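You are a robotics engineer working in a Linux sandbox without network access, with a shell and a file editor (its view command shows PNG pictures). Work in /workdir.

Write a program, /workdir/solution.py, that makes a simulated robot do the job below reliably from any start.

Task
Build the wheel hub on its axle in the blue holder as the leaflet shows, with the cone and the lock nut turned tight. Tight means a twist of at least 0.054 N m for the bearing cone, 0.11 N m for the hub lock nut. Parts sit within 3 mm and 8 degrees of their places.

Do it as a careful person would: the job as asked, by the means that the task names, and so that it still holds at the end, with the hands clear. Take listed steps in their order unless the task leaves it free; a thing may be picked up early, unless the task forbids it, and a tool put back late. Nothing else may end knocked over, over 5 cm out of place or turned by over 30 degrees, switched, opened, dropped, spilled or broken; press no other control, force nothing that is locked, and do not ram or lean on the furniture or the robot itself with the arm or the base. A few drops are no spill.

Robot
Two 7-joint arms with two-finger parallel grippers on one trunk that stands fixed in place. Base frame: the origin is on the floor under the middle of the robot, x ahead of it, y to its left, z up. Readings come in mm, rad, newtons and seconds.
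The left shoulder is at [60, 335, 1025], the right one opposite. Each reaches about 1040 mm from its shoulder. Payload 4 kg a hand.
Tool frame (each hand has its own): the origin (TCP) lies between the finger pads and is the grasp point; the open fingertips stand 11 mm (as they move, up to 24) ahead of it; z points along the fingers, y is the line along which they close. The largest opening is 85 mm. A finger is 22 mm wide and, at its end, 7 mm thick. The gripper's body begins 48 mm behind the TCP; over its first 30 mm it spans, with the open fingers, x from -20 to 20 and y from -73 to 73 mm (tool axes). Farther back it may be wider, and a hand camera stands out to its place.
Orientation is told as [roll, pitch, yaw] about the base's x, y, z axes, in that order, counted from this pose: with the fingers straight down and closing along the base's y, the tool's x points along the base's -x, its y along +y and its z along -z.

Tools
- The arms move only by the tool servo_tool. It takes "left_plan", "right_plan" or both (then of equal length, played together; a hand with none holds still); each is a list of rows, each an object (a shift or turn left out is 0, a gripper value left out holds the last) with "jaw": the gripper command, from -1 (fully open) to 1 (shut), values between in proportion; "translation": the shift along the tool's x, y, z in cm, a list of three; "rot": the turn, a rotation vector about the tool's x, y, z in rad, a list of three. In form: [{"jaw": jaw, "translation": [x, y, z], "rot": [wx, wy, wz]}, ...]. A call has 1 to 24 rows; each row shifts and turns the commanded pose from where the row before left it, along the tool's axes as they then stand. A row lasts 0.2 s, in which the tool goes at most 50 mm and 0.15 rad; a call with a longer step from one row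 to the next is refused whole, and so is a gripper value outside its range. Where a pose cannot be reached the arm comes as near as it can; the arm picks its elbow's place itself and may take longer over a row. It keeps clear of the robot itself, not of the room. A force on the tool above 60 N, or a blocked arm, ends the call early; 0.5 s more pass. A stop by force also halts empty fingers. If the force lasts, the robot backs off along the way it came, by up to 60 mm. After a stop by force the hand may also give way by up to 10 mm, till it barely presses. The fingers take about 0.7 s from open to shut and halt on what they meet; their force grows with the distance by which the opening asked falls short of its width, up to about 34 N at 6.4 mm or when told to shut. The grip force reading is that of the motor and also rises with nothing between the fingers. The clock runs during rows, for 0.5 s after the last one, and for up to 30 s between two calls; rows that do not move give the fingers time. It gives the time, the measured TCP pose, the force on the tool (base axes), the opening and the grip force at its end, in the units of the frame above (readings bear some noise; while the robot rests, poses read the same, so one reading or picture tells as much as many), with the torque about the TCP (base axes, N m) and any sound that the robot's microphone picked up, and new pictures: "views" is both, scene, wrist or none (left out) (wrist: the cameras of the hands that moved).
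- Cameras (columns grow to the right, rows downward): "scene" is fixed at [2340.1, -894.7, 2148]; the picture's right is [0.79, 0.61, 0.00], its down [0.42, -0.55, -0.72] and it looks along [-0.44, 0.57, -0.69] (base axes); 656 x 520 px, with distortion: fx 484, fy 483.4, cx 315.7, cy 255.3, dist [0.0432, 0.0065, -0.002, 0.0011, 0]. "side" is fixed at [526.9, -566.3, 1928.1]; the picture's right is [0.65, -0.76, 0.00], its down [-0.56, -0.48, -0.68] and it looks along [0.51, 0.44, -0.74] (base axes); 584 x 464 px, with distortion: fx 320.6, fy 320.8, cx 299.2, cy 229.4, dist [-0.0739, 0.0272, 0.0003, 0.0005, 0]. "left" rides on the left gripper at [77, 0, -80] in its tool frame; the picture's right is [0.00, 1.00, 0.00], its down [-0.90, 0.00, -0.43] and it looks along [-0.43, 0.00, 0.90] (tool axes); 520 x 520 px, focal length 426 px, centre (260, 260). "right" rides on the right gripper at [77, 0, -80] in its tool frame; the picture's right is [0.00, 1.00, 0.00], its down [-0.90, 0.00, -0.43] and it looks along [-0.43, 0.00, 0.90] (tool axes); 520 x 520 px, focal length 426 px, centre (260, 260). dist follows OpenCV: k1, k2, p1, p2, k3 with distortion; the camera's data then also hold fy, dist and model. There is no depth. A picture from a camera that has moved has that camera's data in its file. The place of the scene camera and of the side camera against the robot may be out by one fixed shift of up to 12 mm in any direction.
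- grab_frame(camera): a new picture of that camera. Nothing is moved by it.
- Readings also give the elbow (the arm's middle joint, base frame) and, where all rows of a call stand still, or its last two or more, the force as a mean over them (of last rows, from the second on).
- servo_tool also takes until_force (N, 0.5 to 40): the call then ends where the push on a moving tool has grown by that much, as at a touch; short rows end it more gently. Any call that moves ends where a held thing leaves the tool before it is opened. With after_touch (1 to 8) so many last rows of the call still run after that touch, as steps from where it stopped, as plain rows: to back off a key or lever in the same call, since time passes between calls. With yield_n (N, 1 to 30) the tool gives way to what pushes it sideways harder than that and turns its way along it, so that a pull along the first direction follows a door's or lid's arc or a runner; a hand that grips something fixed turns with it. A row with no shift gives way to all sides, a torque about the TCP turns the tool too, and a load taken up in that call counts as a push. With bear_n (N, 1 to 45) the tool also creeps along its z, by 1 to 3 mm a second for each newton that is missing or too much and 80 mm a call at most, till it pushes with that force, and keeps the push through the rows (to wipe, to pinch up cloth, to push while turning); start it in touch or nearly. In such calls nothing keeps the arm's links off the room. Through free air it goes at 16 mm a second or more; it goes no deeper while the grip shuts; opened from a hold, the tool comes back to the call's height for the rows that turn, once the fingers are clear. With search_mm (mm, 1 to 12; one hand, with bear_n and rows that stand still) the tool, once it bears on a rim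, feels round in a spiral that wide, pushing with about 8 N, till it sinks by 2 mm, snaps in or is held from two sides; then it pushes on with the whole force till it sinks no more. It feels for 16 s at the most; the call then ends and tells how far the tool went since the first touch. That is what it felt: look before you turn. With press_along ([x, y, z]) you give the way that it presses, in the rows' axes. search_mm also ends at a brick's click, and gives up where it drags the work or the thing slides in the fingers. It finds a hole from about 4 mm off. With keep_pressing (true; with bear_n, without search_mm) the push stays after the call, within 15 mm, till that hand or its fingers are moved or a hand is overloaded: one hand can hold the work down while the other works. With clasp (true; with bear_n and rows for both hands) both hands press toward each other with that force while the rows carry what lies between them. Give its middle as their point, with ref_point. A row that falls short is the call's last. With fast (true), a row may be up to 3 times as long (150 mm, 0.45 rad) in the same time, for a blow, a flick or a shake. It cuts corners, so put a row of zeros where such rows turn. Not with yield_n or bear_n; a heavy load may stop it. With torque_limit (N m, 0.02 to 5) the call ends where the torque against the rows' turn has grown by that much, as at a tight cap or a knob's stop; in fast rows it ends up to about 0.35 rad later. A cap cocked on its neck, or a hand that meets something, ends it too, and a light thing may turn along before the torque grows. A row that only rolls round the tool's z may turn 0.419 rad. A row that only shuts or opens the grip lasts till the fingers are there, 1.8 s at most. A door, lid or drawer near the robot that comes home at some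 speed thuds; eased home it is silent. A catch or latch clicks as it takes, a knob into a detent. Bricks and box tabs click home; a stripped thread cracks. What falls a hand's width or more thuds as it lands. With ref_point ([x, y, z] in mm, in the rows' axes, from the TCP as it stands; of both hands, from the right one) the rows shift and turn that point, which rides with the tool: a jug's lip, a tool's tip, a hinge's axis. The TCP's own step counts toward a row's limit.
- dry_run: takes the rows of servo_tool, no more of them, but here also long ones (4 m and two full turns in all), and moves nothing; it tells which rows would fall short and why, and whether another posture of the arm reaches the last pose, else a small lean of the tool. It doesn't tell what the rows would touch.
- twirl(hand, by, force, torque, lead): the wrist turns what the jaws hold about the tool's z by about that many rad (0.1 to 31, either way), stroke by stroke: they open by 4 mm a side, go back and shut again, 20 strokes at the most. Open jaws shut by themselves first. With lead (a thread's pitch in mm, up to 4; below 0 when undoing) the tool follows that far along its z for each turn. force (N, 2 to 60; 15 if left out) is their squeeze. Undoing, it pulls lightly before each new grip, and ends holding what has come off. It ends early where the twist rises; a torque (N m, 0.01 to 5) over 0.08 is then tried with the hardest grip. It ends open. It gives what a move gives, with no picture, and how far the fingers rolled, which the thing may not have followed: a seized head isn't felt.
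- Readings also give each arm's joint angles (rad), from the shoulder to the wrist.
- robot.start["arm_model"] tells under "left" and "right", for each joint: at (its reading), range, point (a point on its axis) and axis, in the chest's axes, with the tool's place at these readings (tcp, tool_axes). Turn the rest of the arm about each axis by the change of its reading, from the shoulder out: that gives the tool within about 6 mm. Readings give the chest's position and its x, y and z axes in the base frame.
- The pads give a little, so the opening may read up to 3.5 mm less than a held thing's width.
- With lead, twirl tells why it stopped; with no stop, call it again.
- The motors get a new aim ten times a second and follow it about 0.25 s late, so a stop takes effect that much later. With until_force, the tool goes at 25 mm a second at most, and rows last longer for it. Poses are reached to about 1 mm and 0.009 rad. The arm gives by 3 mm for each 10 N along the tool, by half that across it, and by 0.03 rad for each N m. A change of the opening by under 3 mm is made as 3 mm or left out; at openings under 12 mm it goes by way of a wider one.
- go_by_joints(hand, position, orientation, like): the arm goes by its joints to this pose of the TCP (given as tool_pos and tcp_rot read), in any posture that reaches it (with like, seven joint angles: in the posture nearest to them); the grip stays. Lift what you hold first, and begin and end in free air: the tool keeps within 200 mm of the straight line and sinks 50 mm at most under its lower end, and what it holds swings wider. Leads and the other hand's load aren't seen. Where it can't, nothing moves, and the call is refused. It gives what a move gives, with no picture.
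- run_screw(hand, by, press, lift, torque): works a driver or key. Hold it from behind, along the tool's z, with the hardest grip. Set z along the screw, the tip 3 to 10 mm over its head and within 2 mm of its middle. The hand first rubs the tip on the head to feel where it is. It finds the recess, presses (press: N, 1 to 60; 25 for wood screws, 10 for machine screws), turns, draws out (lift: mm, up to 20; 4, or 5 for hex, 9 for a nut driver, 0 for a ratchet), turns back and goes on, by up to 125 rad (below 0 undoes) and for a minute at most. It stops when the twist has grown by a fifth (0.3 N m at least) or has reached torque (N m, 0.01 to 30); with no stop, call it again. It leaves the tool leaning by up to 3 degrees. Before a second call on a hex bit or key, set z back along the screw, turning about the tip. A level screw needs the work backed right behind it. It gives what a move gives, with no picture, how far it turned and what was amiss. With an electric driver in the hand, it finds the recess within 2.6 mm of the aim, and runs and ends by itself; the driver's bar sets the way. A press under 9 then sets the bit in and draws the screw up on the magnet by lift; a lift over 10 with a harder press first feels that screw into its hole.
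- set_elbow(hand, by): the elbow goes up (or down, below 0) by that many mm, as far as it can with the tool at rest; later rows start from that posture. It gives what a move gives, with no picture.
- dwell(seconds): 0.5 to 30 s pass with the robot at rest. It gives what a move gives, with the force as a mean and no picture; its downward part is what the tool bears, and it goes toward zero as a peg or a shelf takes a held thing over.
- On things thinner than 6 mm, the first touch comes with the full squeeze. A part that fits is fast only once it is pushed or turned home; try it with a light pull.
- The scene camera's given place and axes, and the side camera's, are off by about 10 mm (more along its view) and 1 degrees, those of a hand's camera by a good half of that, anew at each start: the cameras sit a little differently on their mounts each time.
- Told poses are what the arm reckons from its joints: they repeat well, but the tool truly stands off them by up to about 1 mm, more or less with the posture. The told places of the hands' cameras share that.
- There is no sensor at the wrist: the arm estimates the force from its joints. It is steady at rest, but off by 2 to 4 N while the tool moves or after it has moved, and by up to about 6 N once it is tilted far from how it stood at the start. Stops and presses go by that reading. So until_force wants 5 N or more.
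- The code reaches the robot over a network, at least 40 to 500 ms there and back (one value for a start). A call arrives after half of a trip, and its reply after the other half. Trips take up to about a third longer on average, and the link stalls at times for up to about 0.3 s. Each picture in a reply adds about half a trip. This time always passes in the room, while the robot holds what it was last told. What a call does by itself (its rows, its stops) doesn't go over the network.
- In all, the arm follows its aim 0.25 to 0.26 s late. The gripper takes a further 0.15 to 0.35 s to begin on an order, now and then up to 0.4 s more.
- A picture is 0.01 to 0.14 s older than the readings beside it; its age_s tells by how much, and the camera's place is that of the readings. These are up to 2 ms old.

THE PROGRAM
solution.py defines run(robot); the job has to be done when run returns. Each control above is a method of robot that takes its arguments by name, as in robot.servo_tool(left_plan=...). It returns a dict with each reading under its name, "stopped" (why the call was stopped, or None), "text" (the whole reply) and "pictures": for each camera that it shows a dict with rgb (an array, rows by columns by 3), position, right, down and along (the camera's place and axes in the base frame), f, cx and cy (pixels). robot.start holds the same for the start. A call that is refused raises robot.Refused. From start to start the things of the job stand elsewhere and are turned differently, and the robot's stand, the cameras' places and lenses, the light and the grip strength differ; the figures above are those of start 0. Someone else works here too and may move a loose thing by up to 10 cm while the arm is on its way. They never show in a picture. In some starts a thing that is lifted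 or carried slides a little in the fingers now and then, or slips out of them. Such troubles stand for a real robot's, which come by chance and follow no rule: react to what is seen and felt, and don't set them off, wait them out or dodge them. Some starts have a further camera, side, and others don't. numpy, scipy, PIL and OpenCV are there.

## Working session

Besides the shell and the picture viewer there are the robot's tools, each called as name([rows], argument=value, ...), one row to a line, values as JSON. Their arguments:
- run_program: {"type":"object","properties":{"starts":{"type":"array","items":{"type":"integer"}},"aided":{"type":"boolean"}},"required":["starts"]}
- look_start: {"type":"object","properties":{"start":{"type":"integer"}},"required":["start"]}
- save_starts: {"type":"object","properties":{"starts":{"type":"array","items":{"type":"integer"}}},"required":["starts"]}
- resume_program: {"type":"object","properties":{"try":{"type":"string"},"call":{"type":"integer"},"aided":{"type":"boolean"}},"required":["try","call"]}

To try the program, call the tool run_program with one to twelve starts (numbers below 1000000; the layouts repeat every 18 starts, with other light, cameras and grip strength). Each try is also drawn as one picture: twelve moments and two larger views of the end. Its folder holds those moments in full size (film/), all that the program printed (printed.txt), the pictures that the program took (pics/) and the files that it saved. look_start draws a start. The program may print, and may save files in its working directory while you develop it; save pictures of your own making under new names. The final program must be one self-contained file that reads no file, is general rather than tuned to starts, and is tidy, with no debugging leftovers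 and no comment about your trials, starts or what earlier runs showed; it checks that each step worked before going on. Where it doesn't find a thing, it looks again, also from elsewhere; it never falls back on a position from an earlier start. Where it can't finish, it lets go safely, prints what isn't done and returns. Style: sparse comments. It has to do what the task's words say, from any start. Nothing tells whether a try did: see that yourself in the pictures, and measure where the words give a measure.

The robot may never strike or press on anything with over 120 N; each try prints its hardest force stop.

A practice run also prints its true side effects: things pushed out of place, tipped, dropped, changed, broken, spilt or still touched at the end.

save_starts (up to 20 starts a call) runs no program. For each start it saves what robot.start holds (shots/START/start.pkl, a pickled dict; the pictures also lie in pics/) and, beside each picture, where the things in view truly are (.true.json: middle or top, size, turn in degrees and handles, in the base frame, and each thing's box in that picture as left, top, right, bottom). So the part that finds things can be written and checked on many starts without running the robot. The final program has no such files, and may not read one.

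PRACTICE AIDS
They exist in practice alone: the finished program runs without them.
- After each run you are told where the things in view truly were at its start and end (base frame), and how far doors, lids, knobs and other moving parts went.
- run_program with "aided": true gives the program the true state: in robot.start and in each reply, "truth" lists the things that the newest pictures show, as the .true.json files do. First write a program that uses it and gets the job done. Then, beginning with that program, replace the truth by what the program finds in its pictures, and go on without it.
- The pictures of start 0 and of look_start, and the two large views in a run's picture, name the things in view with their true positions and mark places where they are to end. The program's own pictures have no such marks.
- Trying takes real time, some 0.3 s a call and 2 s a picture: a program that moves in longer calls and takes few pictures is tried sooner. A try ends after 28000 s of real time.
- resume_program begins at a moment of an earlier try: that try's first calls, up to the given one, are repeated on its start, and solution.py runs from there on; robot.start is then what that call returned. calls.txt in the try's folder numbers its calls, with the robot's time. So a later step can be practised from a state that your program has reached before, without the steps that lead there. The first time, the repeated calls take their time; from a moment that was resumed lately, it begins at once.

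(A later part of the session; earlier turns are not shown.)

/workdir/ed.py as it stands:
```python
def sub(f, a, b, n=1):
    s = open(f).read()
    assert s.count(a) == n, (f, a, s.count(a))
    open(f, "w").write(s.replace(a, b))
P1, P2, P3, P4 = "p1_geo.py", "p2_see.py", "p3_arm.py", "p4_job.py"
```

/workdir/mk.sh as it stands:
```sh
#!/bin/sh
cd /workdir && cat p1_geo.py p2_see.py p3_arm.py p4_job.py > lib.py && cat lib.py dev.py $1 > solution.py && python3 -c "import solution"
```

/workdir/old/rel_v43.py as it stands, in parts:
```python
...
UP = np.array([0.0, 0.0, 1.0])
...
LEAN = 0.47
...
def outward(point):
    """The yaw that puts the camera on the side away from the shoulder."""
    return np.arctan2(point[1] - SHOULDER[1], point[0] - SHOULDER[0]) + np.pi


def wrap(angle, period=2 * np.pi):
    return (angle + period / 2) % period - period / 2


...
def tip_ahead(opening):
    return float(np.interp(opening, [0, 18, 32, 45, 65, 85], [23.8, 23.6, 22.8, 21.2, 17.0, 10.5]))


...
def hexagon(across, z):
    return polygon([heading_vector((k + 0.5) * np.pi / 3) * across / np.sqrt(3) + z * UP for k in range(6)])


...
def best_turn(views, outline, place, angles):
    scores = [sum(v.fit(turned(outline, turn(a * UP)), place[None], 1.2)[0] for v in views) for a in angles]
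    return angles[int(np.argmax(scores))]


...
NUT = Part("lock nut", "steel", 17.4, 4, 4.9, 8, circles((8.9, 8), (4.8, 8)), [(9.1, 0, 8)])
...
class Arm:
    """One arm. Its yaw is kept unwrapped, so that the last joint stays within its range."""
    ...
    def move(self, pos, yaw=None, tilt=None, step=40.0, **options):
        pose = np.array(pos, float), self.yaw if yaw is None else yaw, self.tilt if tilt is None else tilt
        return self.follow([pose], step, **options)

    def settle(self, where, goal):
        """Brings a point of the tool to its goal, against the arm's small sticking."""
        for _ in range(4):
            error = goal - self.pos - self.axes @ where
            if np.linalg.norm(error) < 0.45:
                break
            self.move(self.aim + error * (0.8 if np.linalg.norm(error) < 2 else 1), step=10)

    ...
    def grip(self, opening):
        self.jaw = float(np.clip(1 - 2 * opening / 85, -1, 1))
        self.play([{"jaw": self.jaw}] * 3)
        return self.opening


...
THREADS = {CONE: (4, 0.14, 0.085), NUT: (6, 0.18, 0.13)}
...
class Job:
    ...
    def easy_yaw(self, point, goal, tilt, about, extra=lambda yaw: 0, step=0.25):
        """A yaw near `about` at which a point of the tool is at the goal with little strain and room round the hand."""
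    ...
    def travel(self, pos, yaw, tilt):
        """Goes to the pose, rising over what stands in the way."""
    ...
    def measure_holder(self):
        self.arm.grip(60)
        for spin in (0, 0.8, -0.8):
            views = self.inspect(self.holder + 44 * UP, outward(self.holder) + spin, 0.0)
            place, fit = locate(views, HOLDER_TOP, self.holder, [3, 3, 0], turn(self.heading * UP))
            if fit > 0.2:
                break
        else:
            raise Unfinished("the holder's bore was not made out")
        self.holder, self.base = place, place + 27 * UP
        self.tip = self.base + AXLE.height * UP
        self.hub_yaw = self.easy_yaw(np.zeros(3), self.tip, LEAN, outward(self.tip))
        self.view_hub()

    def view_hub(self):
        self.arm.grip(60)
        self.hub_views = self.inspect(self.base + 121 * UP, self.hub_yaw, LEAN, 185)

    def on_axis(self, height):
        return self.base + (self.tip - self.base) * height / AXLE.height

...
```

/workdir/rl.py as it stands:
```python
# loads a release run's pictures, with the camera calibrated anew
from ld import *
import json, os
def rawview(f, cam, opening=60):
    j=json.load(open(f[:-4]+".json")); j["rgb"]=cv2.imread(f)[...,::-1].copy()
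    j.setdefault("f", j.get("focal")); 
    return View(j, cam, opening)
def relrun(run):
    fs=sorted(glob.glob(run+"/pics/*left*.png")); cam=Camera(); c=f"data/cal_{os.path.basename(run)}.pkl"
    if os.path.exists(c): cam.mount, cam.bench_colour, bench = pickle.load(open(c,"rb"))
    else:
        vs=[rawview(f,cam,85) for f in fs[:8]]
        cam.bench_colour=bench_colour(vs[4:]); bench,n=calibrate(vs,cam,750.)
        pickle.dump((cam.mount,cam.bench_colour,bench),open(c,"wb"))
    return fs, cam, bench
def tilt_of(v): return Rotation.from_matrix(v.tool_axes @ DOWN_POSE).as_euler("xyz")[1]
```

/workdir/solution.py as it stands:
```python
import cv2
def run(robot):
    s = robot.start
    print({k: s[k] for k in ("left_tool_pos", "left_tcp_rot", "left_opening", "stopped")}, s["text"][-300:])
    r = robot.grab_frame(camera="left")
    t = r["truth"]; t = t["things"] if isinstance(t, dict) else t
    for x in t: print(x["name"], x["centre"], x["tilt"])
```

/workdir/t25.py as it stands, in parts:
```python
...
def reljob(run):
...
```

```bash
cd /workdir && cp old/rel_v43.py solution.py && python3 - <<'EOF'
from ed import *
sub(P4, '''        self.hub_yaw = self.easy_yaw(np.zeros(3), self.tip, LEAN, outward(self.tip))
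''', '''        self.hub_yaw = self.easy_yaw(np.zeros(3), self.tip, LEAN, outward(self.tip), extra=lambda yaw: yaw / 2)
''')
EOF
cat > x_tight.py <<'EOF'

_note = Arm.note
def note(self, reply):
    _note(self, reply); self.torque = np.array(reply[self.side + "_ft_torque"])
Arm.note = note
_screw = Job.screw_down
def screw_down(self, part, start):
    ok = _screw(self, part, start)
    if not ok: return ok
    arm, seat = self.arm, start - THREADS[part][0]
    name = "hub lock nut" if part is NUT else "bearing cone"
    def yaws():
        t = self.robot.grab_frame(camera="left")["truth"]; t = t["things"] if isinstance(t, dict) else t
        d = {x["name"]: x["yaw"] for x in t}
        return d.get(name, np.nan), d.get("hub axle", np.nan)
    pos = self.on_axis(seat + part.height - 5.5) + tip_ahead(part.width) * UP
    arm.grip(part.width + 12)
    yaw = outward(pos)
    if part is NUT:
        flats = best_turn(self.hub_views, hexagon(17, 4), self.on_axis(seat + 4), np.arange(0, np.pi / 3, 0.02))
        yaw -= wrap(yaw + np.pi / 2 - flats, np.pi / 3)
    self.travel(pos + 35 * UP, yaw, 0.0)
    arm.move(pos, step=8); arm.settle(np.zeros(3), pos)
    zero, (p0, a0) = arm.torque[2], yaws()
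    arm.grip(0); out = []
    for i in range(16):
        p, a = yaws()
        out.append(f"{arm.torque[2] - zero:.3f}/{wrap(p0 - p, 360):.0f}/{wrap(a0 - a, 360):.0f}")
        if abs(arm.torque[2] - zero) > 0.21: break
        arm.move(arm.aim, arm.yaw - 0.012 * (1 + (i > 7)))
    print(name, "twist/part turned/axle turned:", *out)
    arm.grip(part.width + 12); arm.move(arm.aim + 40 * UP, step=15); self.view_hub()
    return ok
Job.screw_down = screw_down
EOF
./mk.sh x_tight.py; python3 - <<'EOF'
import sys; sys.argv=["x"]
from t25 import *
for run in ("runs/044_start6027","runs/042_start6013","runs/044_start6026","runs/043_start6018","runs/043_start6016"):
    j,fs,vs=reljob(run)
    print(run, round(j.easy_yaw(np.zeros(3), j.tip, LEAN, outward(j.tip), extra=lambda yaw: yaw / 2)-outward(j.tip),2))
EOF
```

```text
runs/044_start6027 -0.5
runs/042_start6013 -0.5
runs/044_start6026 -0.5
runs/043_start6018 0.0
runs/043_start6016 0.0
```

run_program(starts=[6027,6031,6018,6022], aided=true)

```text
start 6027: the program ran to its end; ended at 1100 s after 416 calls; force stops 0; side effects: none; picture: runs/047_start6027/film.png
truly, at the start (base frame, mm): hub axle middle [313.0, 515.0, 833.0], turned -47.0 degrees; dust ring middle [521.0, 319.0, 770.0], turned -44.0 degrees; ball cage middle [555.0, 355.0, 771.0], turned -44.0 degrees; hub shell middle [174.0, 562.0, 783.0], turned -6.0 degrees; ball cage middle [591.0, 320.0, 771.0], turned -44.0 degrees; dust ring middle [556.0, 284.0, 770.0], turned -44.0 degrees; brass spacer middle [592.0, 249.0, 770.0], turned -44.0 degrees; bearing cone middle [685.0, 487.0, 761.0], turned 64.0 degrees; hub lock nut middle [627.0, 285.0, 772.0], turned -44.0 degrees; axle block middle [313.0, 515.0, 764.0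], turned -47.0 degrees; hub parts board middle [591.0, 320.0, 762.0], turned -44.0 degrees
truly, at the end (base frame, mm): hub axle middle [450.0, 492.0, 850.0], turned -50.0 degrees; dust ring middle [450.0, 492.0, 883.0], turned 13.0 degrees; hub shell middle [449.0, 493.0, 850.0], turned -17.0 degrees; brass spacer middle [449.0, 492.0, 897.0], turned -20.0 degrees; bearing cone middle [450.0, 492.0, 883.0], turned -173.0 degrees; hub lock nut middle [450.0, 492.0, 903.0], turned -129.0 degrees; axle block middle [313.0, 515.0, 764.0], turned -47.0 degrees; hub parts board middle [590.0, 321.0, 762.0], turned -44.0 degrees
bearing cone twist/part turned/axle turned: 0.010/0/-1 0.040/0/0 0.100/1/0 0.170/1/1 0.140/2/1 0.140/2/2 0.100/3/2 0.160/3/2 0.220/3/3
hub lock nut twist/part turned/axle turned: 0.070/1/1 0.120/1/2 0.050/2/2 0.100/3/3 0.120/3/3 0.100/4/3 0.150/5/3 0.140/5/4 0.140/6/4 0.200/7/4 0.290/9/4
The hub is built, with the cone and the lock nut tight.

start 6031: the program ran to its end; ended at 1165 s after 492 calls; force stops 0; side effects: none; picture: runs/047_start6031/film.png
truly, at the start (base frame, mm): hub axle middle [299.0, 519.0, 833.0], turned -38.0 degrees; dust ring middle [589.0, 417.0, 770.0], turned -59.0 degrees; ball cage middle [632.0, 442.0, 771.0], turned -59.0 degrees; hub shell middle [490.0, 611.0, 783.0], turned -67.0 degrees; ball cage middle [658.0, 400.0, 771.0], turned -59.0 degrees; dust ring middle [615.0, 374.0, 770.0], turned -59.0 degrees; brass spacer middle [641.0, 331.0, 770.0], turned -59.0 degrees; bearing cone middle [369.0, 566.0, 761.0], turned -23.0 degrees; hub lock nut middle [684.0, 357.0, 772.0], turned -59.0 degrees; axle block middle [299.0, 519.0, 764.0], turned -38.0 degrees; hub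 parts board middle [658.0, 400.0, 762.0], turned -59.0 degrees
truly, at the end (base frame, mm): hub axle middle [449.0, 491.0, 850.0], turned -50.0 degrees; dust ring middle [449.0, 491.0, 816.0], turned -156.0 degrees; ball cage middle [449.0, 492.0, 823.0], turned -49.0 degrees; hub shell middle [449.0, 492.0, 850.0], turned -163.0 degrees; ball cage middle [449.0, 492.0, 876.0], turned -109.0 degrees; dust ring middle [449.0, 492.0, 883.0], turned -34.0 degrees; brass spacer middle [449.0, 492.0, 897.0], turned -16.0 degrees; bearing cone middle [449.0, 491.0, 883.0], turned -47.0 degrees; hub lock nut middle [449.0, 491.0, 903.0], turned -119.0 degrees; axle block middle [299.0, 519.0, 764.0], turned -38.0 degrees; leaflet middle [183.0, 831.0, 883.0], turned -37.0 degrees; hub parts board middle [657.0, 400.0, 762.0], turned -59.0 degrees
[130 237s] missed 0.0
The hub shell was not picked up; looking again.
The hub shell is not to be had where it was seen; looking again.
[261 477s] UNWIND [-1.2   0.07 -0.51  2.15  2.66 -0.66 -1.99]
[306 709s] UNWIND [ 0.19  0.43  0.82  1.77  2.79 -1.1   0.52]
bearing cone twist/part turned/axle turned: -0.020/0/0 -0.060/0/0 -0.040/1/1 0.020/2/2 0.080/2/2 0.150/3/3 0.170/4/3 0.170/4/4 0.290/4/4
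hub lock nut twist/part turned/axle turned: -0.010/0/0 0.170/1/1 0.170/1/1 0.160/2/1 0.120/2/2 0.100/3/2 0.100/3/2 0.150/4/3 0.160/4/3 0.140/5/3 0.180/7/4 0.130/8/4 0.160/9/4 0.230/10/4
The hub is built, with the cone and the lock nut tight.

start 6018: the program ran to its end; ended at 586 s after 327 calls; force stops 0; side effects: none; picture: runs/047_start6018/film.png
truly, at the start (base frame, mm): hub axle middle [572.0, 273.0, 833.0], turned -75.0 degrees; dust ring middle [660.0, -66.0, 770.0], turned -112.0 degrees; ball cage middle [706.0, -84.0, 771.0], turned -112.0 degrees; hub shell middle [724.0, 241.0, 783.0], turned -16.0 degrees; ball cage middle [688.0, -131.0, 771.0], turned -112.0 degrees; dust ring middle [642.0, -112.0, 770.0], turned -112.0 degrees; brass spacer middle [623.0, -159.0, 770.0], turned -112.0 degrees; bearing cone middle [573.0, 146.0, 761.0], turned -121.0 degrees; hub lock nut middle [670.0, -177.0, 772.0], turned -112.0 degrees; axle block middle [572.0, 273.0, 764.0], turned -75.0 degrees; hub parts board middle [688.0, -131.0, 762.0], turned -112.0 degrees; hand brush middle [750.0, -350.0, 789.0], turned 5.0 degrees
truly, at the end (base frame, mm): hub axle middle [665.0, 80.0, 850.0], turned -90.0 degrees; dust ring middle [660.0, -66.0, 770.0], turned -112.0 degrees; hub shell middle [980.0, -72.0, 777.0], turned -73.0 degrees; brass spacer middle [623.0, -159.0, 770.0], turned -112.0 degrees; hub parts board middle [688.0, -131.0, 762.0], turned -112.0 degrees; grease brush middle [1110.0, -280.0, 758.0], turned -6.0 degrees; hand brush middle [750.0, -350.0, 789.0], turned 5.0 degrees; inflated inner tube middle [1183.0, 228.0, 779.0], turned 0.0 degrees
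[131 228s] SLIP hub shell
The hub shell slipped out of the fingers.
[161 300s] UNWIND [-0.04  0.49 -0.58  2.19  2.81  0.64 -2.67]
The hub shell is not to be had where it was seen; looking again.
The hub shell was not picked up; looking again.
The hub shell was not picked up; looking again.
The hub shell was not picked up; looking again.
The hub shell was not picked up; looking again.
The hub shell was not picked up; looking again.
The hub shell was not picked up; looking again.
The hub shell was not picked up; looking again.
The hub shell was not picked up; looking again.
[304 554s] missed 43.5
The hub shell was not picked up; looking again.
The hub shell was not picked up; looking again.
The hub shell was not picked up; looking again.
Stopped: the hub shell could not be found or picked up. Not done: hub shell, ball cage, dust ring, bearing cone, brass spacer, lock nut.

start 6022: the program ran to its end; ended at 1059 s after 442 calls; force stops 0; side effects: none; picture: runs/047_start6022/film.png
truly, at the start (base frame, mm): hub axle middle [644.0, 255.0, 833.0], turned -79.0 degrees; dust ring middle [676.0, -72.0, 770.0], turned -72.0 degrees; ball cage middle [724.0, -56.0, 771.0], turned -72.0 degrees; hub shell middle [565.0, 7.0, 783.0], turned 16.0 degrees; ball cage middle [740.0, -103.0, 771.0], turned -72.0 degrees; dust ring middle [692.0, -119.0, 770.0], turned -72.0 degrees; brass spacer middle [708.0, -166.0, 770.0], turned -72.0 degrees; bearing cone middle [604.0, -83.0, 761.0], turned 109.0 degrees; hub lock nut middle [755.0, -151.0, 772.0], turned -72.0 degrees; hand brush middle [750.0, -350.0, 789.0], turned 5.0 degrees; hub parts board middle [740.0, -103.0, 762.0], turned -72.0 degrees; axle block middle [644.0, 255.0, 764.0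], turned -79.0 degrees
truly, at the end (base frame, mm): hub axle middle [665.0, 80.0, 850.0], turned -95.0 degrees; dust ring middle [665.0, 80.0, 883.0], turned -79.0 degrees; hub shell middle [665.0, 81.0, 850.0], turned 42.0 degrees; brass spacer middle [665.0, 80.0, 897.0], turned -53.0 degrees; bearing cone middle [665.0, 80.0, 883.0], turned 139.0 degrees; hub lock nut middle [665.0, 80.0, 903.0], turned -75.0 degrees; axle block middle [644.0, 255.0, 764.0], turned -79.0 degrees; hub parts board middle [739.0, -104.0, 762.0], turned -72.0 degrees
bearing cone twist/part turned/axle turned: -0.080/-1/0 -0.100/0/0 -0.010/0/1 0.030/1/1 0.030/1/1 -0.120/1/2 -0.110/1/2 -0.110/2/2 -0.110/2/2 -0.010/2/2 0.030/2/3 0.040/3/3 0.100/3/4 0.080/3/4 0.090/3/4 0.080/3/4
hub lock nut twist/part turned/axle turned: 0.020/-1/0 -0.070/0/0 -0.020/1/1 -0.050/1/1 0.010/2/1 0.050/2/2 0.210/3/2
The hub is built, with the cone and the lock nut tight.
```

```bash
cd /workdir && ls && ls runs | tail -8 && wc -l p1_geo.py p2_see.py p3_arm.py p4_job.py && cat runs/047_start6018/printed.txt | head -80
```

```text
cal.py
core.py
cs.py
data
dev.py
e1.py
e2.py
e3.py
e4.py
e5.py
ed.py
fin.py
ld.py
lib.py
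mg.py
mk.sh
mounts.pkl
off.py
oj.py
old
p1_geo.py
p2_see.py
p3_arm.py
p4_job.py
pics
rel.py
rl.py
runs
s1.py
s2.py
s3.py
s4.py
s5.py
s6.py
s7.py
s8.py
see.py
sheet.py
shots
sm.sh
solution.py
start0
t1.py
t10.py
t11.py
t12.py
t13.py
t14.py
t15.py
t16.py
t17.py
t18.py
t19.py
t2.py
t20.py
t21.py
t22.py
t23.py
t24.py
t25.py
t26.py
t27.py
t3.py
t4.py
t5.py
t6.py
t7.py
t8.py
t9.py
traits.npy
tt.py
v
x_axle.py
x_drop.py
x_drop2.py
x_flip.py
x_tight.py
x_tmp.py
044_start6030
044_start6031
045_start6031
046_start6031
047_start6018
047_start6022
047_start6027
047_start6031
  108 p1_geo.py
  378 p2_see.py
  130 p3_arm.py
  740 p4_job.py
 1356 total
[131 228s] SLIP hub shell
The hub shell slipped out of the fingers.
[161 300s] UNWIND [-0.04  0.49 -0.58  2.19  2.81  0.64 -2.67]
The hub shell is not to be had where it was seen; looking again.
The hub shell was not picked up; looking again.
The hub shell was not picked up; looking again.
The hub shell was not picked up; looking again.
The hub shell was not picked up; looking again.
The hub shell was not picked up; looking again.
The hub shell was not picked up; looking again.
The hub shell was not picked up; looking again.
The hub shell was not picked up; looking again.
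[304 554s] missed 43.5
The hub shell was not picked up; looking again.
The hub shell was not picked up; looking again.
The hub shell was not picked up; looking again.
Stopped: the hub shell could not be found or picked up. Not done: hub shell, ball cage, dust ring, bearing cone, brass spacer, lock nut.
```

```bash
cd /workdir && cat p4_job.py
```

```text
# The job

# Each step: the part, the height of its foot over the axle's lower end once it is on, the height at which
# the fingers let it go, and how much too high it may then show.
STEPS = [(AXLE, 0, 0, 2.5), (RING, 37, 37, 3), (CAGE, 42.5, 47, 6), (SHELL, 39.7, 39.7, 3), (CAGE, 96, 110.5, 15),
         (RING, 103, 111.5, 15), (CONE, 99, 99, 11), (SPACER, 117, 122.5, 4), (NUT, 128, 128, 4)]
# The turns that bring a part home at 1 mm a turn, the twist that is asked for, and the least that will do.
THREADS = {CONE: (4, 0.14, 0.085), NUT: (6, 0.18, 0.13)}
# Tilts of the hand, and what it costs to hold a part upright at each: for the holder, for a place far down
# the axle, or for one near its tip. Above 100 the part has to be put down and taken anew.
STEEP = [-0.85, -0.7, 0, 0.25, LEAN, 0.6], [150, 50, 0, 15, 30, 150]
DEEP = [-3.2, -0.5, -0.25, 0, 0.25, LEAN, 0.65, 1.6, 1.8, 3.2], [400, 100, 70, 40, 45, 0, 20, 60, 100, 400]
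SHALLOW = [-3.2, -0.5, -0.25, 0, LEAN, 0.65, 1.6, 1.8, 3.2], [400, 70, 25, 10, 0, 4, 50, 100, 400]
PICKING_TILTS = -0.5, -0.25, 0, 0.25, LEAN, 0.65, 0.9

Grasp = namedtuple("Grasp", "cost pos yaw tilt axis grip clash")


class Unfinished(Exception):
    pass


class Slipped(Exception):
    pass


class Item:
    """A loose part: where its middle is, and which way its axis points."""

    def __init__(self, part, middle, axis=UP):
        self.part, self.middle, self.axis = part, middle, axis

    def cylinders(self):
        part, rise = self.part, self.part.radius * np.hypot(*self.axis[:2])
        steps = np.linspace(-0.5, 0.5, int(part.height / 10) + 2)[:, None] * part.height
        return [(x, y, part.radius, z + rise) for x, y, z in self.middle + steps * self.axis]


def standing(part, foot):
    return Item(part, foot + part.height / 2 * UP)


def slab(middle, length, width, heading):
    points = grid([length / 2 - 5, width / 2 - 5, 0], 5)
    points[:, :2] *= [length / 2 - 5, width / 2 - 5] / np.maximum(points[:, :2].max(0), 1)
    return [(x, y, 5, z) for x, y, z in middle + points @ turn(heading * UP).T]


class Job:
    def __init__(self, robot):
        self.robot, self.arm, self.camera = robot, Arm(robot, "left"), Camera()
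        self.bench, self.todo, self.held = 750.0, list(STEPS), None
        self.fixed, self.boards, self.pegs, self.stack, self.loose = [], [], [], [], []
        # Once a part has been missed or dropped, parts are no longer taken to stand upright.
        self.upset = False

    # Getting about

    def loose_cylinders(self, without):
        return [c for item in self.loose if item is not without for c in item.cylinders()]

    def obstacles(self, without=None):
        pegs = [peg for peg in self.pegs if not without or apart(np.array(peg[:3]), without.middle) > 3]
        return self.fixed + self.boards + pegs + self.loose_cylinders(without)

    def relief(self, margin, without=None):
        return Relief(self.obstacles(without) + self.stack, self.bench, margin)

    def riding(self):
        """Points on the hand and on what it holds, in the tool's axes."""
        points = hand_points(self.arm.opening)
        if not self.held:
            return points
        return np.vstack([points, self.foot + (self.held.around + self.held.height / 2 * UP) @ self.part_axes.T])

    def easy_yaw(self, point, goal, tilt, about, extra=lambda yaw: 0, step=0.25):
        """A yaw near `about` at which a point of the tool is at the goal with little strain and room round the hand."""
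        relief, points = Relief(self.obstacles(), self.bench, 15), hand_points(self.arm.opening)

        def cost(yaw):
            axes = attitude(yaw, tilt)
            pos = goal - axes @ point
            return strain(pos, yaw, tilt) + 3 * abs(yaw - about) + 2 * max(0, relief.depth(pos + points @ axes.T))

        yaws = [yaw for yaw in about + step * np.arange(-24, 25) if abs(yaw - outward(goal)) < 2.4]
        return min(yaws, key=lambda yaw: cost(yaw) + extra(yaw))

    def check_hold(self):
        if self.held and (self.arm.opening < 3 or "left the tool" in (self.arm.stopped or "")):
            raise Slipped(f"the {self.held.name} slipped")

    def travel(self, pos, yaw, tilt):
        """Goes to the pose, rising over what stands in the way."""
        if not self.arm.wound_up():
            arrived = self.pass_over(pos, yaw, tilt)
            if self.arm.stopped or np.linalg.norm(self.arm.pos - pos) < 40 or strain(pos, yaw, tilt) > 50:
                return arrived
        self.unwind()
        return self.pass_over(pos, yaw, tilt)

    def pass_over(self, pos, yaw, tilt):
        arm, relief, points = self.arm, self.relief(16), self.riding()
        n = int(max(apart(pos, arm.aim) / 10, abs(yaw - arm.yaw) / 0.07, abs(tilt - arm.tilt) / 0.07)) + 2
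        path, yaws, tilts = (np.linspace(a, b, n) for a, b in ((arm.aim, pos), (arm.yaw, yaw), (arm.tilt, tilt)))
        reach = np.array([np.linalg.norm(wrist_at(*pose)) for pose in zip(path, yaws, tilts)])
        path += 1.2 * np.maximum(reach - max(705, reach[0], reach[-1]), 0)[:, None] * heading_vector(outward(pos))
        need = [p[2] + relief.depth(p + points @ attitude(y, t).T) + 14 for p, y, t in zip(path, yaws, tilts)]
        steps = np.abs(np.arange(n) - np.arange(n)[:, None])
        path[:, 2] = np.maximum(path[:, 2], (need - 12 * np.maximum(steps - 2, 0)).max(1))
        poses = [(path[i], yaws[i], tilts[i]) for i in sorted({*range(0, n, 2), n - 1})] + [(pos, yaw, tilt)]
        if path[0, 2] > arm.aim[2] + 10:
            arm.follow(poses[:1], 25)
            self.check_hold()
        arrived = arm.follow(poses[1:])
        self.check_hold()
        return arrived

    def unwind(self):
        """Brings the arm's joints back from near their ends, high over the bench."""
        pos = SHOULDER + 560 * heading_vector(outward(self.holder) - np.pi - 0.2) + 60 * UP
        debug("UNWIND", np.array(self.arm.joints))
        self.arm.move([*self.arm.aim[:2], max(self.arm.aim[2], pos[2])], step=25)
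        self.pass_over(pos, self.arm.yaw, self.arm.tilt)
        self.arm.unwind(pos)
        self.check_hold()

    def picture(self):
        return View(self.robot.grab_frame(camera="left")["pictures"]["left"], self.camera, self.arm.opening)

    def look(self, eye, yaw, tilt):
        """A picture with the camera at `eye`, or as little above it as is safe."""
        axes = attitude(yaw, tilt)
        pos = eye - axes @ CAMERA_AT
        pos[2] += max(0, self.relief(16).depth(pos + self.riding() @ axes.T) + 14)
        self.travel(pos, yaw, tilt)
        return self.picture()

    def inspect(self, target, yaw, tilt, distance=170, shifts=((40, 45), (40, -45))):
        """Close pictures of a point, with the camera shifted back and to the side."""
        axes = attitude(yaw, tilt)
        eye = target - axes @ CAMERA_AXES[:, 2] * distance
        return [self.look(eye + turn(yaw * UP) @ [back * tilt / LEAN, side, 0], yaw, tilt) for back, side in shifts]

    # Finding things

    def overview(self, across=0):
        self.arm.grip(85)
        self.above = []
        for along in (270, 110, -50, -210):
            eye = self.holder + turn(self.heading * UP) @ [along, across, 410 - 0.4 * abs(across)]
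            self.above.append(self.look(eye, outward(eye), LEAN))

    def find_holder(self):
        """Sees roughly where the holder is; gives the pictures."""
        arm = self.arm
        views = [View(self.robot.start["pictures"]["left"], self.camera, arm.opening)]
        arm.move([*arm.aim[:2], max(arm.aim[2], 1055)])
        for angle in (-0.4, 0.4, 1.0, -0.9):
            if spot_holder(views, self.bench):
                break
            pos = SHOULDER + 600 * heading_vector(angle) + 35 * UP
            arm.move(pos, outward(pos), LEAN)
            views.append(self.picture())
        if not spot_holder(views, self.bench):
            raise Unfinished("the blue holder is not in sight")
        middle, _ = spot_holder(views, self.bench)
        pos = SHOULDER + min(610, apart(middle, SHOULDER)) * heading_vector(outward(middle) - np.pi) + 30 * UP
        for spin in np.array([2.2, 1.1, 0]) * np.sign(arm.yaw - outward(arm.aim)):
            arm.move(pos, outward(pos) + spin, 0)
            views.append(self.picture())
        self.holder, heading = spot_holder(views, self.bench)
        left = outward(self.holder) - np.pi / 2
        self.heading = left + wrap(heading - left, np.pi)
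        return views

    def fit_holder(self, views):
        """Calibrates the camera and fits the holder's outline; tells whether both came out well."""
        self.camera.bench_colour = bench_colour(self.above)
        bench, agreeing = calibrate(views, self.camera, self.bench)
        if agreeing < 100:
            return False
        self.bench, (self.holder, _) = bench, spot_holder(views, bench)
        for span in (14, 2):
            self.holder, fit = locate(self.above[1:], HOLDER, self.holder, [span, span, 0], turn(self.heading * UP))
            self.heading = best_turn(self.above[1:], HOLDER, self.holder, self.heading + np.arange(-0.12, 0.12, 0.01))
        debug("holder", self.holder, fit, np.degrees(self.heading), self.camera.mount, agreeing)
        return fit > 0.2

    def map_bench(self):
        views = self.find_holder()
        for across in (0, -60, 60):
            self.overview(across)
            views += self.above
            if self.fit_holder(views):
                break
        else:
            raise Unfinished("the holder could not be measured")
        self.leaflet = find_leaflet(views, self.bench, self.heading)
        self.fixed = [(x, y, 9, z + 12) for x, y, z in self.leaflet]
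        self.fixed += slab(self.holder + 10 * UP, 110, 70, self.heading) + [(*self.holder[:2], 19, self.bench + 49)]
        for bolt in itertools.product((-45, 45), (-25, 25), [0]):
            self.fixed.append((*(self.holder + turn(self.heading * UP) @ bolt)[:2], 5.5, self.bench + 13))
        self.take_stock()

    def wanted(self, part):
        return sum(step[0] is part for step in self.todo)

    def known(self, part):
        return [item for item in self.loose if item.part is part]

    def by_holder(self, item):
        """Whether the built hub would shut the item in."""
        return apart(item.middle, self.holder) < 75

    def take_stock(self, mistaken=()):
        """Maps the boards and the parts that stand upright, favouring the places where they were before."""
        self.boards = [c for board in find_boards(self.above, self.holder + 10 * UP) for c in slab(*board)]
        fixed, before, self.loose = Relief(self.fixed, self.bench, 3), self.loose, []
        for part in dict.fromkeys(step[0] for step in self.todo):
            places = [p for p in find_standing(self.above, part, self.holder, 420, self.bench)
                      if fixed.depth(p[None]) < 20 and all(apart(p, wrong) > 15 for wrong in mistaken)]
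            places.sort(key=lambda p: sum(1 - 2 * (i.part is part) for i in before if apart(p, i.middle) < 10))
            self.loose += [standing(part, p) for p in places[:self.wanted(part)]]
        debug("stock", [(i.part.name, i.middle.round().tolist()) for i in self.loose])

    def ground(self, mistaken, without=None):
        """What a lost part may lie on. It is not looked for where other things are known to be."""
        others = [(x, y, r + 3, z + 15) for x, y, r, z in self.loose_cylinders(without)]
        return Relief(self.fixed + self.boards + self.stack + others
                      + [(x, y, 20, self.bench + 200) for x, y, _ in [*mistaken, *self.leaflet]], self.bench, -2)

    def search(self, part, across, mistaken):
        """Looks over the whole bench for such parts; gives those found, or just one that has fallen over."""
        self.upset = True
        self.overview(across)
        if not across:
            self.take_stock(mistaken)
        if len(self.known(part)) < self.wanted(part):
            score, middle, axis = find_anyhow(self.above, part, self.holder, 420, self.ground(mistaken))
            debug("search", part.name, score, middle, axis)
            if score > 0.6:
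                self.loose.append(Item(part, middle, axis))
                return self.loose[-1:]
        return self.known(part)

    def free_spot(self):
        """A place on the bare bench, in easy reach and with room round it."""
        spots, things = self.holder + grid([240, 240, 0], 15), np.array(self.obstacles() + self.stack)
        bare = sum(weight * np.max([v.share("bare", spots, grid([size, size, 0], size / 5)) for v in self.above], 0)
                   for size, weight in ((35, 400), (70, 100)))
        room = [(apart(spot, things[:, :3]) - things[:, 2] - 0.3 * (things[:, 3] - self.bench)).min() for spot in spots]
        reach = [strain(spot + 50 * UP, outward(spot), 0.0) for spot in spots]
        return spots[np.argmax(bare + 2 * np.minimum(room, 100) - reach - 0.05 * apart(spots, self.holder))]

    def close_look(self, item, yaw, tilt, mistaken):
        """Measures the item from near by; gives the pictures, or None if it is not there."""
        part = item.part
        self.arm.grip(max(60, part.width + 24))
        if self.upset:
            distance = 160 + 1.5 * max(part.radius, part.height / 2)
            for _ in range(2):
                guess, yaw = item.middle, self.easy_yaw(CAMERA_AT, item.middle + distance * UP, LEAN, yaw)
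                views = self.inspect(guess, yaw, LEAN, distance, ((40, 50), (40, -50), (-40, 0)))
                score, middle, axis = find_anyhow(views, part, guess, 25 + part.height / 2, self.ground(mistaken, item))
                debug("lies", part.name, score, middle, axis)
                item.middle, item.axis = middle, -axis if part.reversible and axis[2] < 0 else axis
                if apart(middle, guess) < 25 or score < 0.75 * LEAST_LIKENESS[part]:
                    break
            if score < LEAST_LIKENESS[part]:
                return None
            foot = middle - part.height / 2 * UP
            if item.axis[2] < 0.99 or np.abs(self.bench + LEVELS - foot[2]).min() > 3:
                return views
        else:
            target = item.middle + (37 if part is AXLE else part.face[0, 2] - part.height / 2) * UP
            views = self.inspect(target, yaw, tilt, 200 if part is AXLE else 160 + 1.5 * part.radius)
            places = [p for p in find_standing(views, part, item.middle, 40, self.bench) if apart(p, item.middle) < 20]
            if not places:
                return None
            foot = places[0]
        foot[2] = self.bench + LEVELS[np.abs(self.bench + LEVELS - foot[2]).argmin()]
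        item.middle, item.axis = locate(views, part.outline, foot, [2.5, 2.5, 0])[0] + part.height / 2 * UP, UP
        return views

    def measure_holder(self):
        self.arm.grip(60)
        for spin in (0, 0.8, -0.8):
            views = self.inspect(self.holder + 44 * UP, outward(self.holder) + spin, 0.0)
            place, fit = locate(views, HOLDER_TOP, self.holder, [3, 3, 0], turn(self.heading * UP))
< truncated lines 291-426 >
...xis is UP and z - part.height / 2 > self.bench + 14:
            self.pegs += [(x, y, part.hole + 3, self.bench + 18), (x, y, part.hole - 1, self.bench + 24)]
        elif item.axis is UP and z - part.height / 2 > self.bench + 5 and part in (AXLE, CONE):
            self.pegs.append((x, y, 11, self.bench + (27 if part is AXLE else 18)))
        self.raise_held()

    # Handling the held part

    def raise_held(self):
        arm = self.arm
        arm.follow([(arm.aim + rise * UP, arm.yaw, arm.tilt) for rise in (2, 5, 9, 14, 20, 27, 35)])
        self.check_hold()

    def foot_now(self):
        return self.arm.pos + self.arm.axes @ self.foot

    def upright_tilt(self):
        return np.arctan2(self.part_axes[0, 2], -self.part_axes[2, 2])

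    def measure_hold(self):
        """Sees how the part really lies in the fingers; tells whether it was made out."""
        part, grip, view = self.held, self.taken.grip, self.picture()
        outline = {AXLE: AXLE.rims_from, SHELL: SHELL.rims_from, CONE: cone_outline}.get(part, part.outline)
        pinch, step = self.foot + self.part_axes[:, 2] * grip, 0.02 if part is AXLE else 0.04
        fits = []
        for pitch in step * (np.arange(-42, 43) if part is SHELL and self.upset else np.arange(-15, 16)):
            axes = turn([0, pitch, 0]) @ self.part_axes
            guess = view.tcp + view.tool_axes @ (pinch - axes[:, 2] * grip)
            place, fit = locate([view], outline, guess, [6, 1.2, 6], view.tool_axes @ axes, pull=0.015)
            fits.append((fit - 0.25 * min(abs(pitch), 0.25), fit, place, axes))
        _, fit, place, axes = max(fits, key=lambda f: f[0])
        debug("hold", part.name, fit, np.arcsin(np.cross(self.part_axes[:, 2], axes[:, 2])[1]),
              place - view.tcp - view.tool_axes @ (pinch - axes[:, 2] * grip), self.arm.opening)
        if fit < (0.12 if part in (AXLE, SHELL) else 0.2):
            return False
        self.foot, self.part_axes = view.tool_axes.T @ (place - view.tcp), axes
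        return True

    def carry(self, goal, yaw, tilt):
        return self.travel(goal - attitude(yaw, tilt) @ self.foot, yaw, tilt)

    def lower(self, goal, step=1.2, force=8):
        """Lowers the held part's foot to the goal, or till it touches; gives how far it stays above."""
        self.arm.move(self.arm.aim + goal - self.foot_now(), step=step, until_force=force)
        self.check_hold()
        debug("lower", self.foot_now() - goal, self.foot_now()[2] - self.base[2], bool(self.arm.stopped))
        return self.foot_now()[2] - goal[2]

    def wiggle(self, radius):
        """Circles the held part under a light push, so that it finds its seat."""
        arm = self.arm
        spiral = [radius * t * heading_vector(4 * np.pi * t) for t in np.linspace(0, 1, 20)] + [np.zeros(3)]
        down = (-UP @ arm.aim_axes).tolist()
        arm.follow([(arm.aim + s, arm.yaw, arm.tilt) for s in spiral], bear_n=6, press_along=down)
        arm.resync()
        self.check_hold()
        debug("wiggle", self.foot_now() - self.base, self.arm.stopped)

    def let_go(self):
        width, self.held = self.held.width, None
        self.arm.grip(width + 14)
        self.arm.move(self.arm.aim + 40 * UP, step=15)

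    def laying_pose(self, spot, tilt_costs):
        """The pose that sets the held part on the spot as upright as may be, the axle flat, and easy to take."""
        part, axis = self.held, self.part_axes[:, 2]
        middle = self.foot + part.height / 2 * axis
        tilt = np.clip(wrap(self.upright_tilt() + np.pi / 2, np.pi) if part is AXLE else self.upright_tilt(), -0.5, 0.9)

        def taking(yaw):
            laid = attitude(yaw, tilt) @ axis
            return self.plan_grip(Item(part, spot + part.below(laid) * UP, laid), tilt_costs, []).cost

        yaw = self.easy_yaw(middle, spot + 30 * UP, tilt, outward(spot), taking)
        pos = spot - attitude(yaw, tilt) @ middle
        pos[2] = self.bench - (self.riding() @ attitude(yaw, tilt).T)[:, 2].min()
        return pos, yaw, tilt

    def set_aside(self, tilt_costs=STEEP):
        """Puts the held part on a free place of the bench, or the axle back where it stood."""
        part, self.upset = self.held, True
        if part is AXLE and self.taken.axis[2] == 1:
            pos, yaw, tilt = self.taken[1:4]
            self.travel(pos + 30 * UP, yaw, tilt)
        else:
            spot = self.free_spot()
            for _ in range(2):
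                pos, yaw, tilt = self.laying_pose(spot, tilt_costs)
                self.travel(pos + 20 * UP, yaw, tilt)
                self.measure_hold()
        debug("aside", part.name, pos, tilt, self.upright_tilt())
        self.lower(self.foot_now() + (pos[2] - 7 - self.arm.pos[2]) * UP)
        axis = self.arm.axes @ self.part_axes[:, 2]
        item = Item(part, self.foot_now() + part.height / 2 * axis, axis)
        self.let_go()
        self.loose.append(item)

    def after_slip(self):
        """Clears the hand; tells whether the part was lost over the holder."""
        near = apart(self.foot_now(), self.holder) < 20
        debug("SLIP", self.held.name, self.foot_now(), self.foot_now() - self.base, self.arm.opening)
        print(f"The {self.held.name} slipped out of the fingers.")
        self.upset = True
        self.let_go()
        return near

    def axle_yaw(self, tilt):
        """A yaw that lines the axle's nut up with the jaws if its flats are known, and leaves room to turn it."""
        def turning(yaw):
            return np.mean([strain(self.base + 20 * UP - attitude(y, tilt) @ self.foot, y, tilt)
                            for y in (yaw - 0.5, yaw + 0.5)])

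        if self.taken.axis[2] < 1:
            return self.easy_yaw(self.foot, self.base, tilt, self.arm.yaw, turning)
        lined_up = self.taken.yaw + self.heading - self.axle_flats
        about = outward(self.base) + wrap(lined_up - outward(self.base), np.pi / 3)
        return self.easy_yaw(self.foot, self.base, tilt, about, turning, np.pi / 3)

    def engage(self, release, tilt_costs):
        """Starts the held part on the axle, or the axle in the bore; tries round about where it stands on a rim."""
        arm, part = self.arm, self.held
        mouth, depth = self.base + 15.5 * UP if part is AXLE else self.tip, 14 if part is SHELL else 10
        for shift in [np.zeros(3)] * 2 + [r * heading_vector(a * np.pi / 3) for r in (1.8, 3.2) for a in range(6)]:
            tilt = self.upright_tilt()
            if np.interp(tilt, *tilt_costs) > 100:
                return False
            if part is AXLE:
                yaw = self.axle_yaw(tilt)
            else:
                yaw = self.easy_yaw(self.foot, self.on_axis(release), tilt, self.hub_yaw)
            self.carry(mouth + 21 * UP + 40 * heading_vector(yaw), yaw, tilt)
            if not self.measure_hold():
                return False
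            if abs(self.upright_tilt() - tilt) > 0.3:
                continue
            if not self.carry(mouth + shift + 5 * UP, yaw, self.upright_tilt()):
                return False
            arm.settle(self.foot, mouth + shift + 4 * UP)
            self.check_hold()
            if self.lower(mouth + shift - depth * UP) < depth - 5:
                return True
            arm.move(arm.aim + 8 * UP, step=4)
            self.check_hold()
        return False

    # The steps

    def clear_holder(self):
        if any(map(self.by_holder, self.known(CONE))):
            for _ in range(4):
                try:
                    self.fetch(CONE, STEEP)
                    return self.set_aside()
                except Slipped:
                    self.after_slip()

    def sink_axle(self):
        """Lowers the axle into the bore, turning it to and fro till its nut goes between the jaws."""
        arm = self.arm
        for yaw in arm.yaw + 0.08 * np.array([2, -2, -4, 4, 6, -6, -7, -5, -3, -1, 1, 3, 5, 7, 0]):
            if self.lower(self.base - 3 * UP) < 5.5:
                break
            arm.move(arm.aim + 3.5 * UP, step=3)
            pos = arm.aim + (arm.aim_axes - attitude(yaw, arm.tilt)) @ self.foot
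            arm.move(pos, yaw, torque_limit=0.25 + 0.3 * abs(arm.tilt))
            self.check_hold()
            debug("twist", arm.stopped)
        else:
            self.lower(self.base - 3 * UP)

    def slide_down(self, release):
        """Leads the held part down the axle, as far as the hand has room."""
        arm = self.arm
        if abs(arm.tilt - LEAN) > 0.12:
            release = max(release, (90 if arm.tilt < LEAN else 55) - self.held.grip)
        hand = self.on_axis(release) + (hand_points(arm.opening) - self.foot) @ arm.axes.T
        goal = self.on_axis(release + max(0, Relief(self.obstacles(), self.bench, 4).depth(hand) + 5))
        if 100 < release < 115:
            goal[:2] = self.cup[:2]
        if self.foot_now()[2] > goal[2] + 15:
            self.lower(self.on_axis(goal[2] - self.base[2] + 12), step=4, force=10)
        if self.lower(goal - 2.5 * UP) > 5.5:
            self.wiggle(1.8)

    def check_hub(self, part, seat, before, sure):
        """Looks whether the part has come onto the axle, or the axle into the holder; gives its place or None."""
        self.stack.append((*self.base[:2], part.width / 2 + 1, self.base[2] + seat + part.height))
        self.view_hub()
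        points = self.on_axis(seat) + (np.arange(32, 60, 4)[:, None] * UP if part is AXLE else part.face)
        change = np.median([np.linalg.norm(a.looks(points) - b.looks(points), axis=1)
                            for a, b in zip(before, self.hub_views)])
        debug("change", change)
        if change > (0.15 if sure else 0.25):
            return self.measure_hub(part, seat)
        self.stack.pop()
        return None

    def put_on(self, part, seat, release, slack):
        before, place = self.hub_views, None
        tilt_costs = STEEP if part is AXLE else DEEP if seat + part.grip < 90 else SHALLOW
        for _ in range(8):
            sure = False
            try:
                if place is None:
                    self.fetch(part, tilt_costs)
                    if not self.engage(release, tilt_costs):
                        self.set_aside(tilt_costs)
                        continue
                if place is None or self.take_again(part, place, 0.0 if part is AXLE else LEAN):
                    self.sink_axle() if part is AXLE else self.slide_down(release)
                    self.let_go()
                    sure = True
            except Slipped:
                if not self.after_slip():
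                    continue
            place = self.check_hub(part, seat, before, sure)
            if place is not None and place[2] < self.base[2] + seat + slack and (self.upright or part is not AXLE):
                if part is SHELL:
                    self.cup = place
                return
        raise Unfinished(f"the {part.name} would not go to its place")

    def twirl(self, pos, angle, torque):
        """Turns what stands between the fingers; gives the turns made, and whether the twist stopped them."""
        arm = self.arm
        arm.move(pos, tilt=0.0, step=8)
        arm.settle(np.zeros(3), pos)
        reply = self.robot.twirl(hand="left", by=angle, lead=float(np.sign(angle)), torque=torque)
        arm.note(reply)
        arm.jaw = 1 - 2 * arm.opening / 85
        arm.resync()
        debug("twirl", arm.pos - pos, arm.yaw - outward(pos), arm.opening, arm.stopped, reply["fingers rolled"])
        return abs(reply["fingers rolled"]) / (2 * np.pi), "twist" in (arm.stopped or "")

    def screw_down(self, part, start):
        """Turns the part home and tight; tells whether its thread has taken."""
        arm, (needed, torque, least) = self.arm, THREADS[part]
        seat = start - needed
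        for attempt in range(4):
            pos = self.on_axis(seat + part.height - 5.5) + tip_ahead(part.width) * UP
            arm.grip(part.width + 12)
            self.travel(pos + 35 * UP, outward(pos), 0.0)
            total = stops = 0
            while stops < 2 and total < needed + 3:
                turns, stopped = self.twirl(pos, 2 * np.pi, torque)
                total, stops = total + max(turns, 0.2), (stops + 1) * stopped
            arm.move(arm.aim + 40 * UP, step=15)
            self.view_hub()
            place = self.measure_hub(part, seat)
            home = place[2] < self.base[2] + seat + 2.2
            if home and stops == 2:
                return True
            if home and not stops and attempt and part is NUT:
                return False
            if home:
                torque = max(least, 0.75 * torque)
            elif self.take_again(part, place, 0.0):
                if stops:
                    self.twirl(arm.aim, -2 * np.pi, 0.25)
                else:
                    with suppress(Slipped):
                        self.wiggle(2.5)
                self.let_go()
        raise Unfinished(f"the {part.name} did not come tight")

    def turn_nut_over(self):
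        """Takes the loose nut off the axle from the side, and lays it down the other way up."""
        item, tilt = standing(NUT, self.on_axis(122)), 1.65
        pinch = np.array([-8.5, 0, tip_ahead(NUT.width) - 5])
        yaw = self.easy_yaw(pinch, item.middle, tilt, self.hub_yaw)
        if not self.take(item, Grasp(0, item.middle - attitude(yaw, tilt) @ pinch, yaw, tilt, UP, NUT.grip, 0)):
            raise Unfinished("the lock nut spins freely and could not be taken off")
        self.stack.pop()
        self.foot, self.part_axes = self.foot + NUT.height * self.part_axes[:, 2], self.part_axes * [-1, 1, -1]
        try:
            self.raise_held()
            self.set_aside(SHALLOW)
        except Slipped:
            self.after_slip()
        self.view_hub()

    def do_step(self, part, seat, release, slack):
        for _ in range(4):
            self.put_on(part, seat, release, slack)
            if part not in THREADS or self.screw_down(part, seat):
                return
            self.turn_nut_over()
        raise Unfinished("the lock nut does not take on the thread")

    def build(self):
        Arm(self.robot, "right").move([380, -450, 1100])
        self.map_bench()
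        self.measure_holder()
        self.clear_holder()
        while self.todo:
            self.do_step(*self.todo[0])
            self.todo.pop(0)

    def withdraw(self):
        try:
            if self.held:
                self.set_aside()
        except Slipped:
            self.after_slip()
        self.arm.move([*self.arm.aim[:2], max(self.arm.aim[2], self.bench + 310)], step=25)


def run(robot):
    job = Job(robot)
    try:
        job.build()
        print("The hub is built, with the cone and the lock nut tight.")
    except (Unfinished, Slipped, robot.Refused) as trouble:
        print(f"Stopped: {trouble}. Not done: {', '.join(step[0].name for step in job.todo)}.")
    job.withdraw()
```

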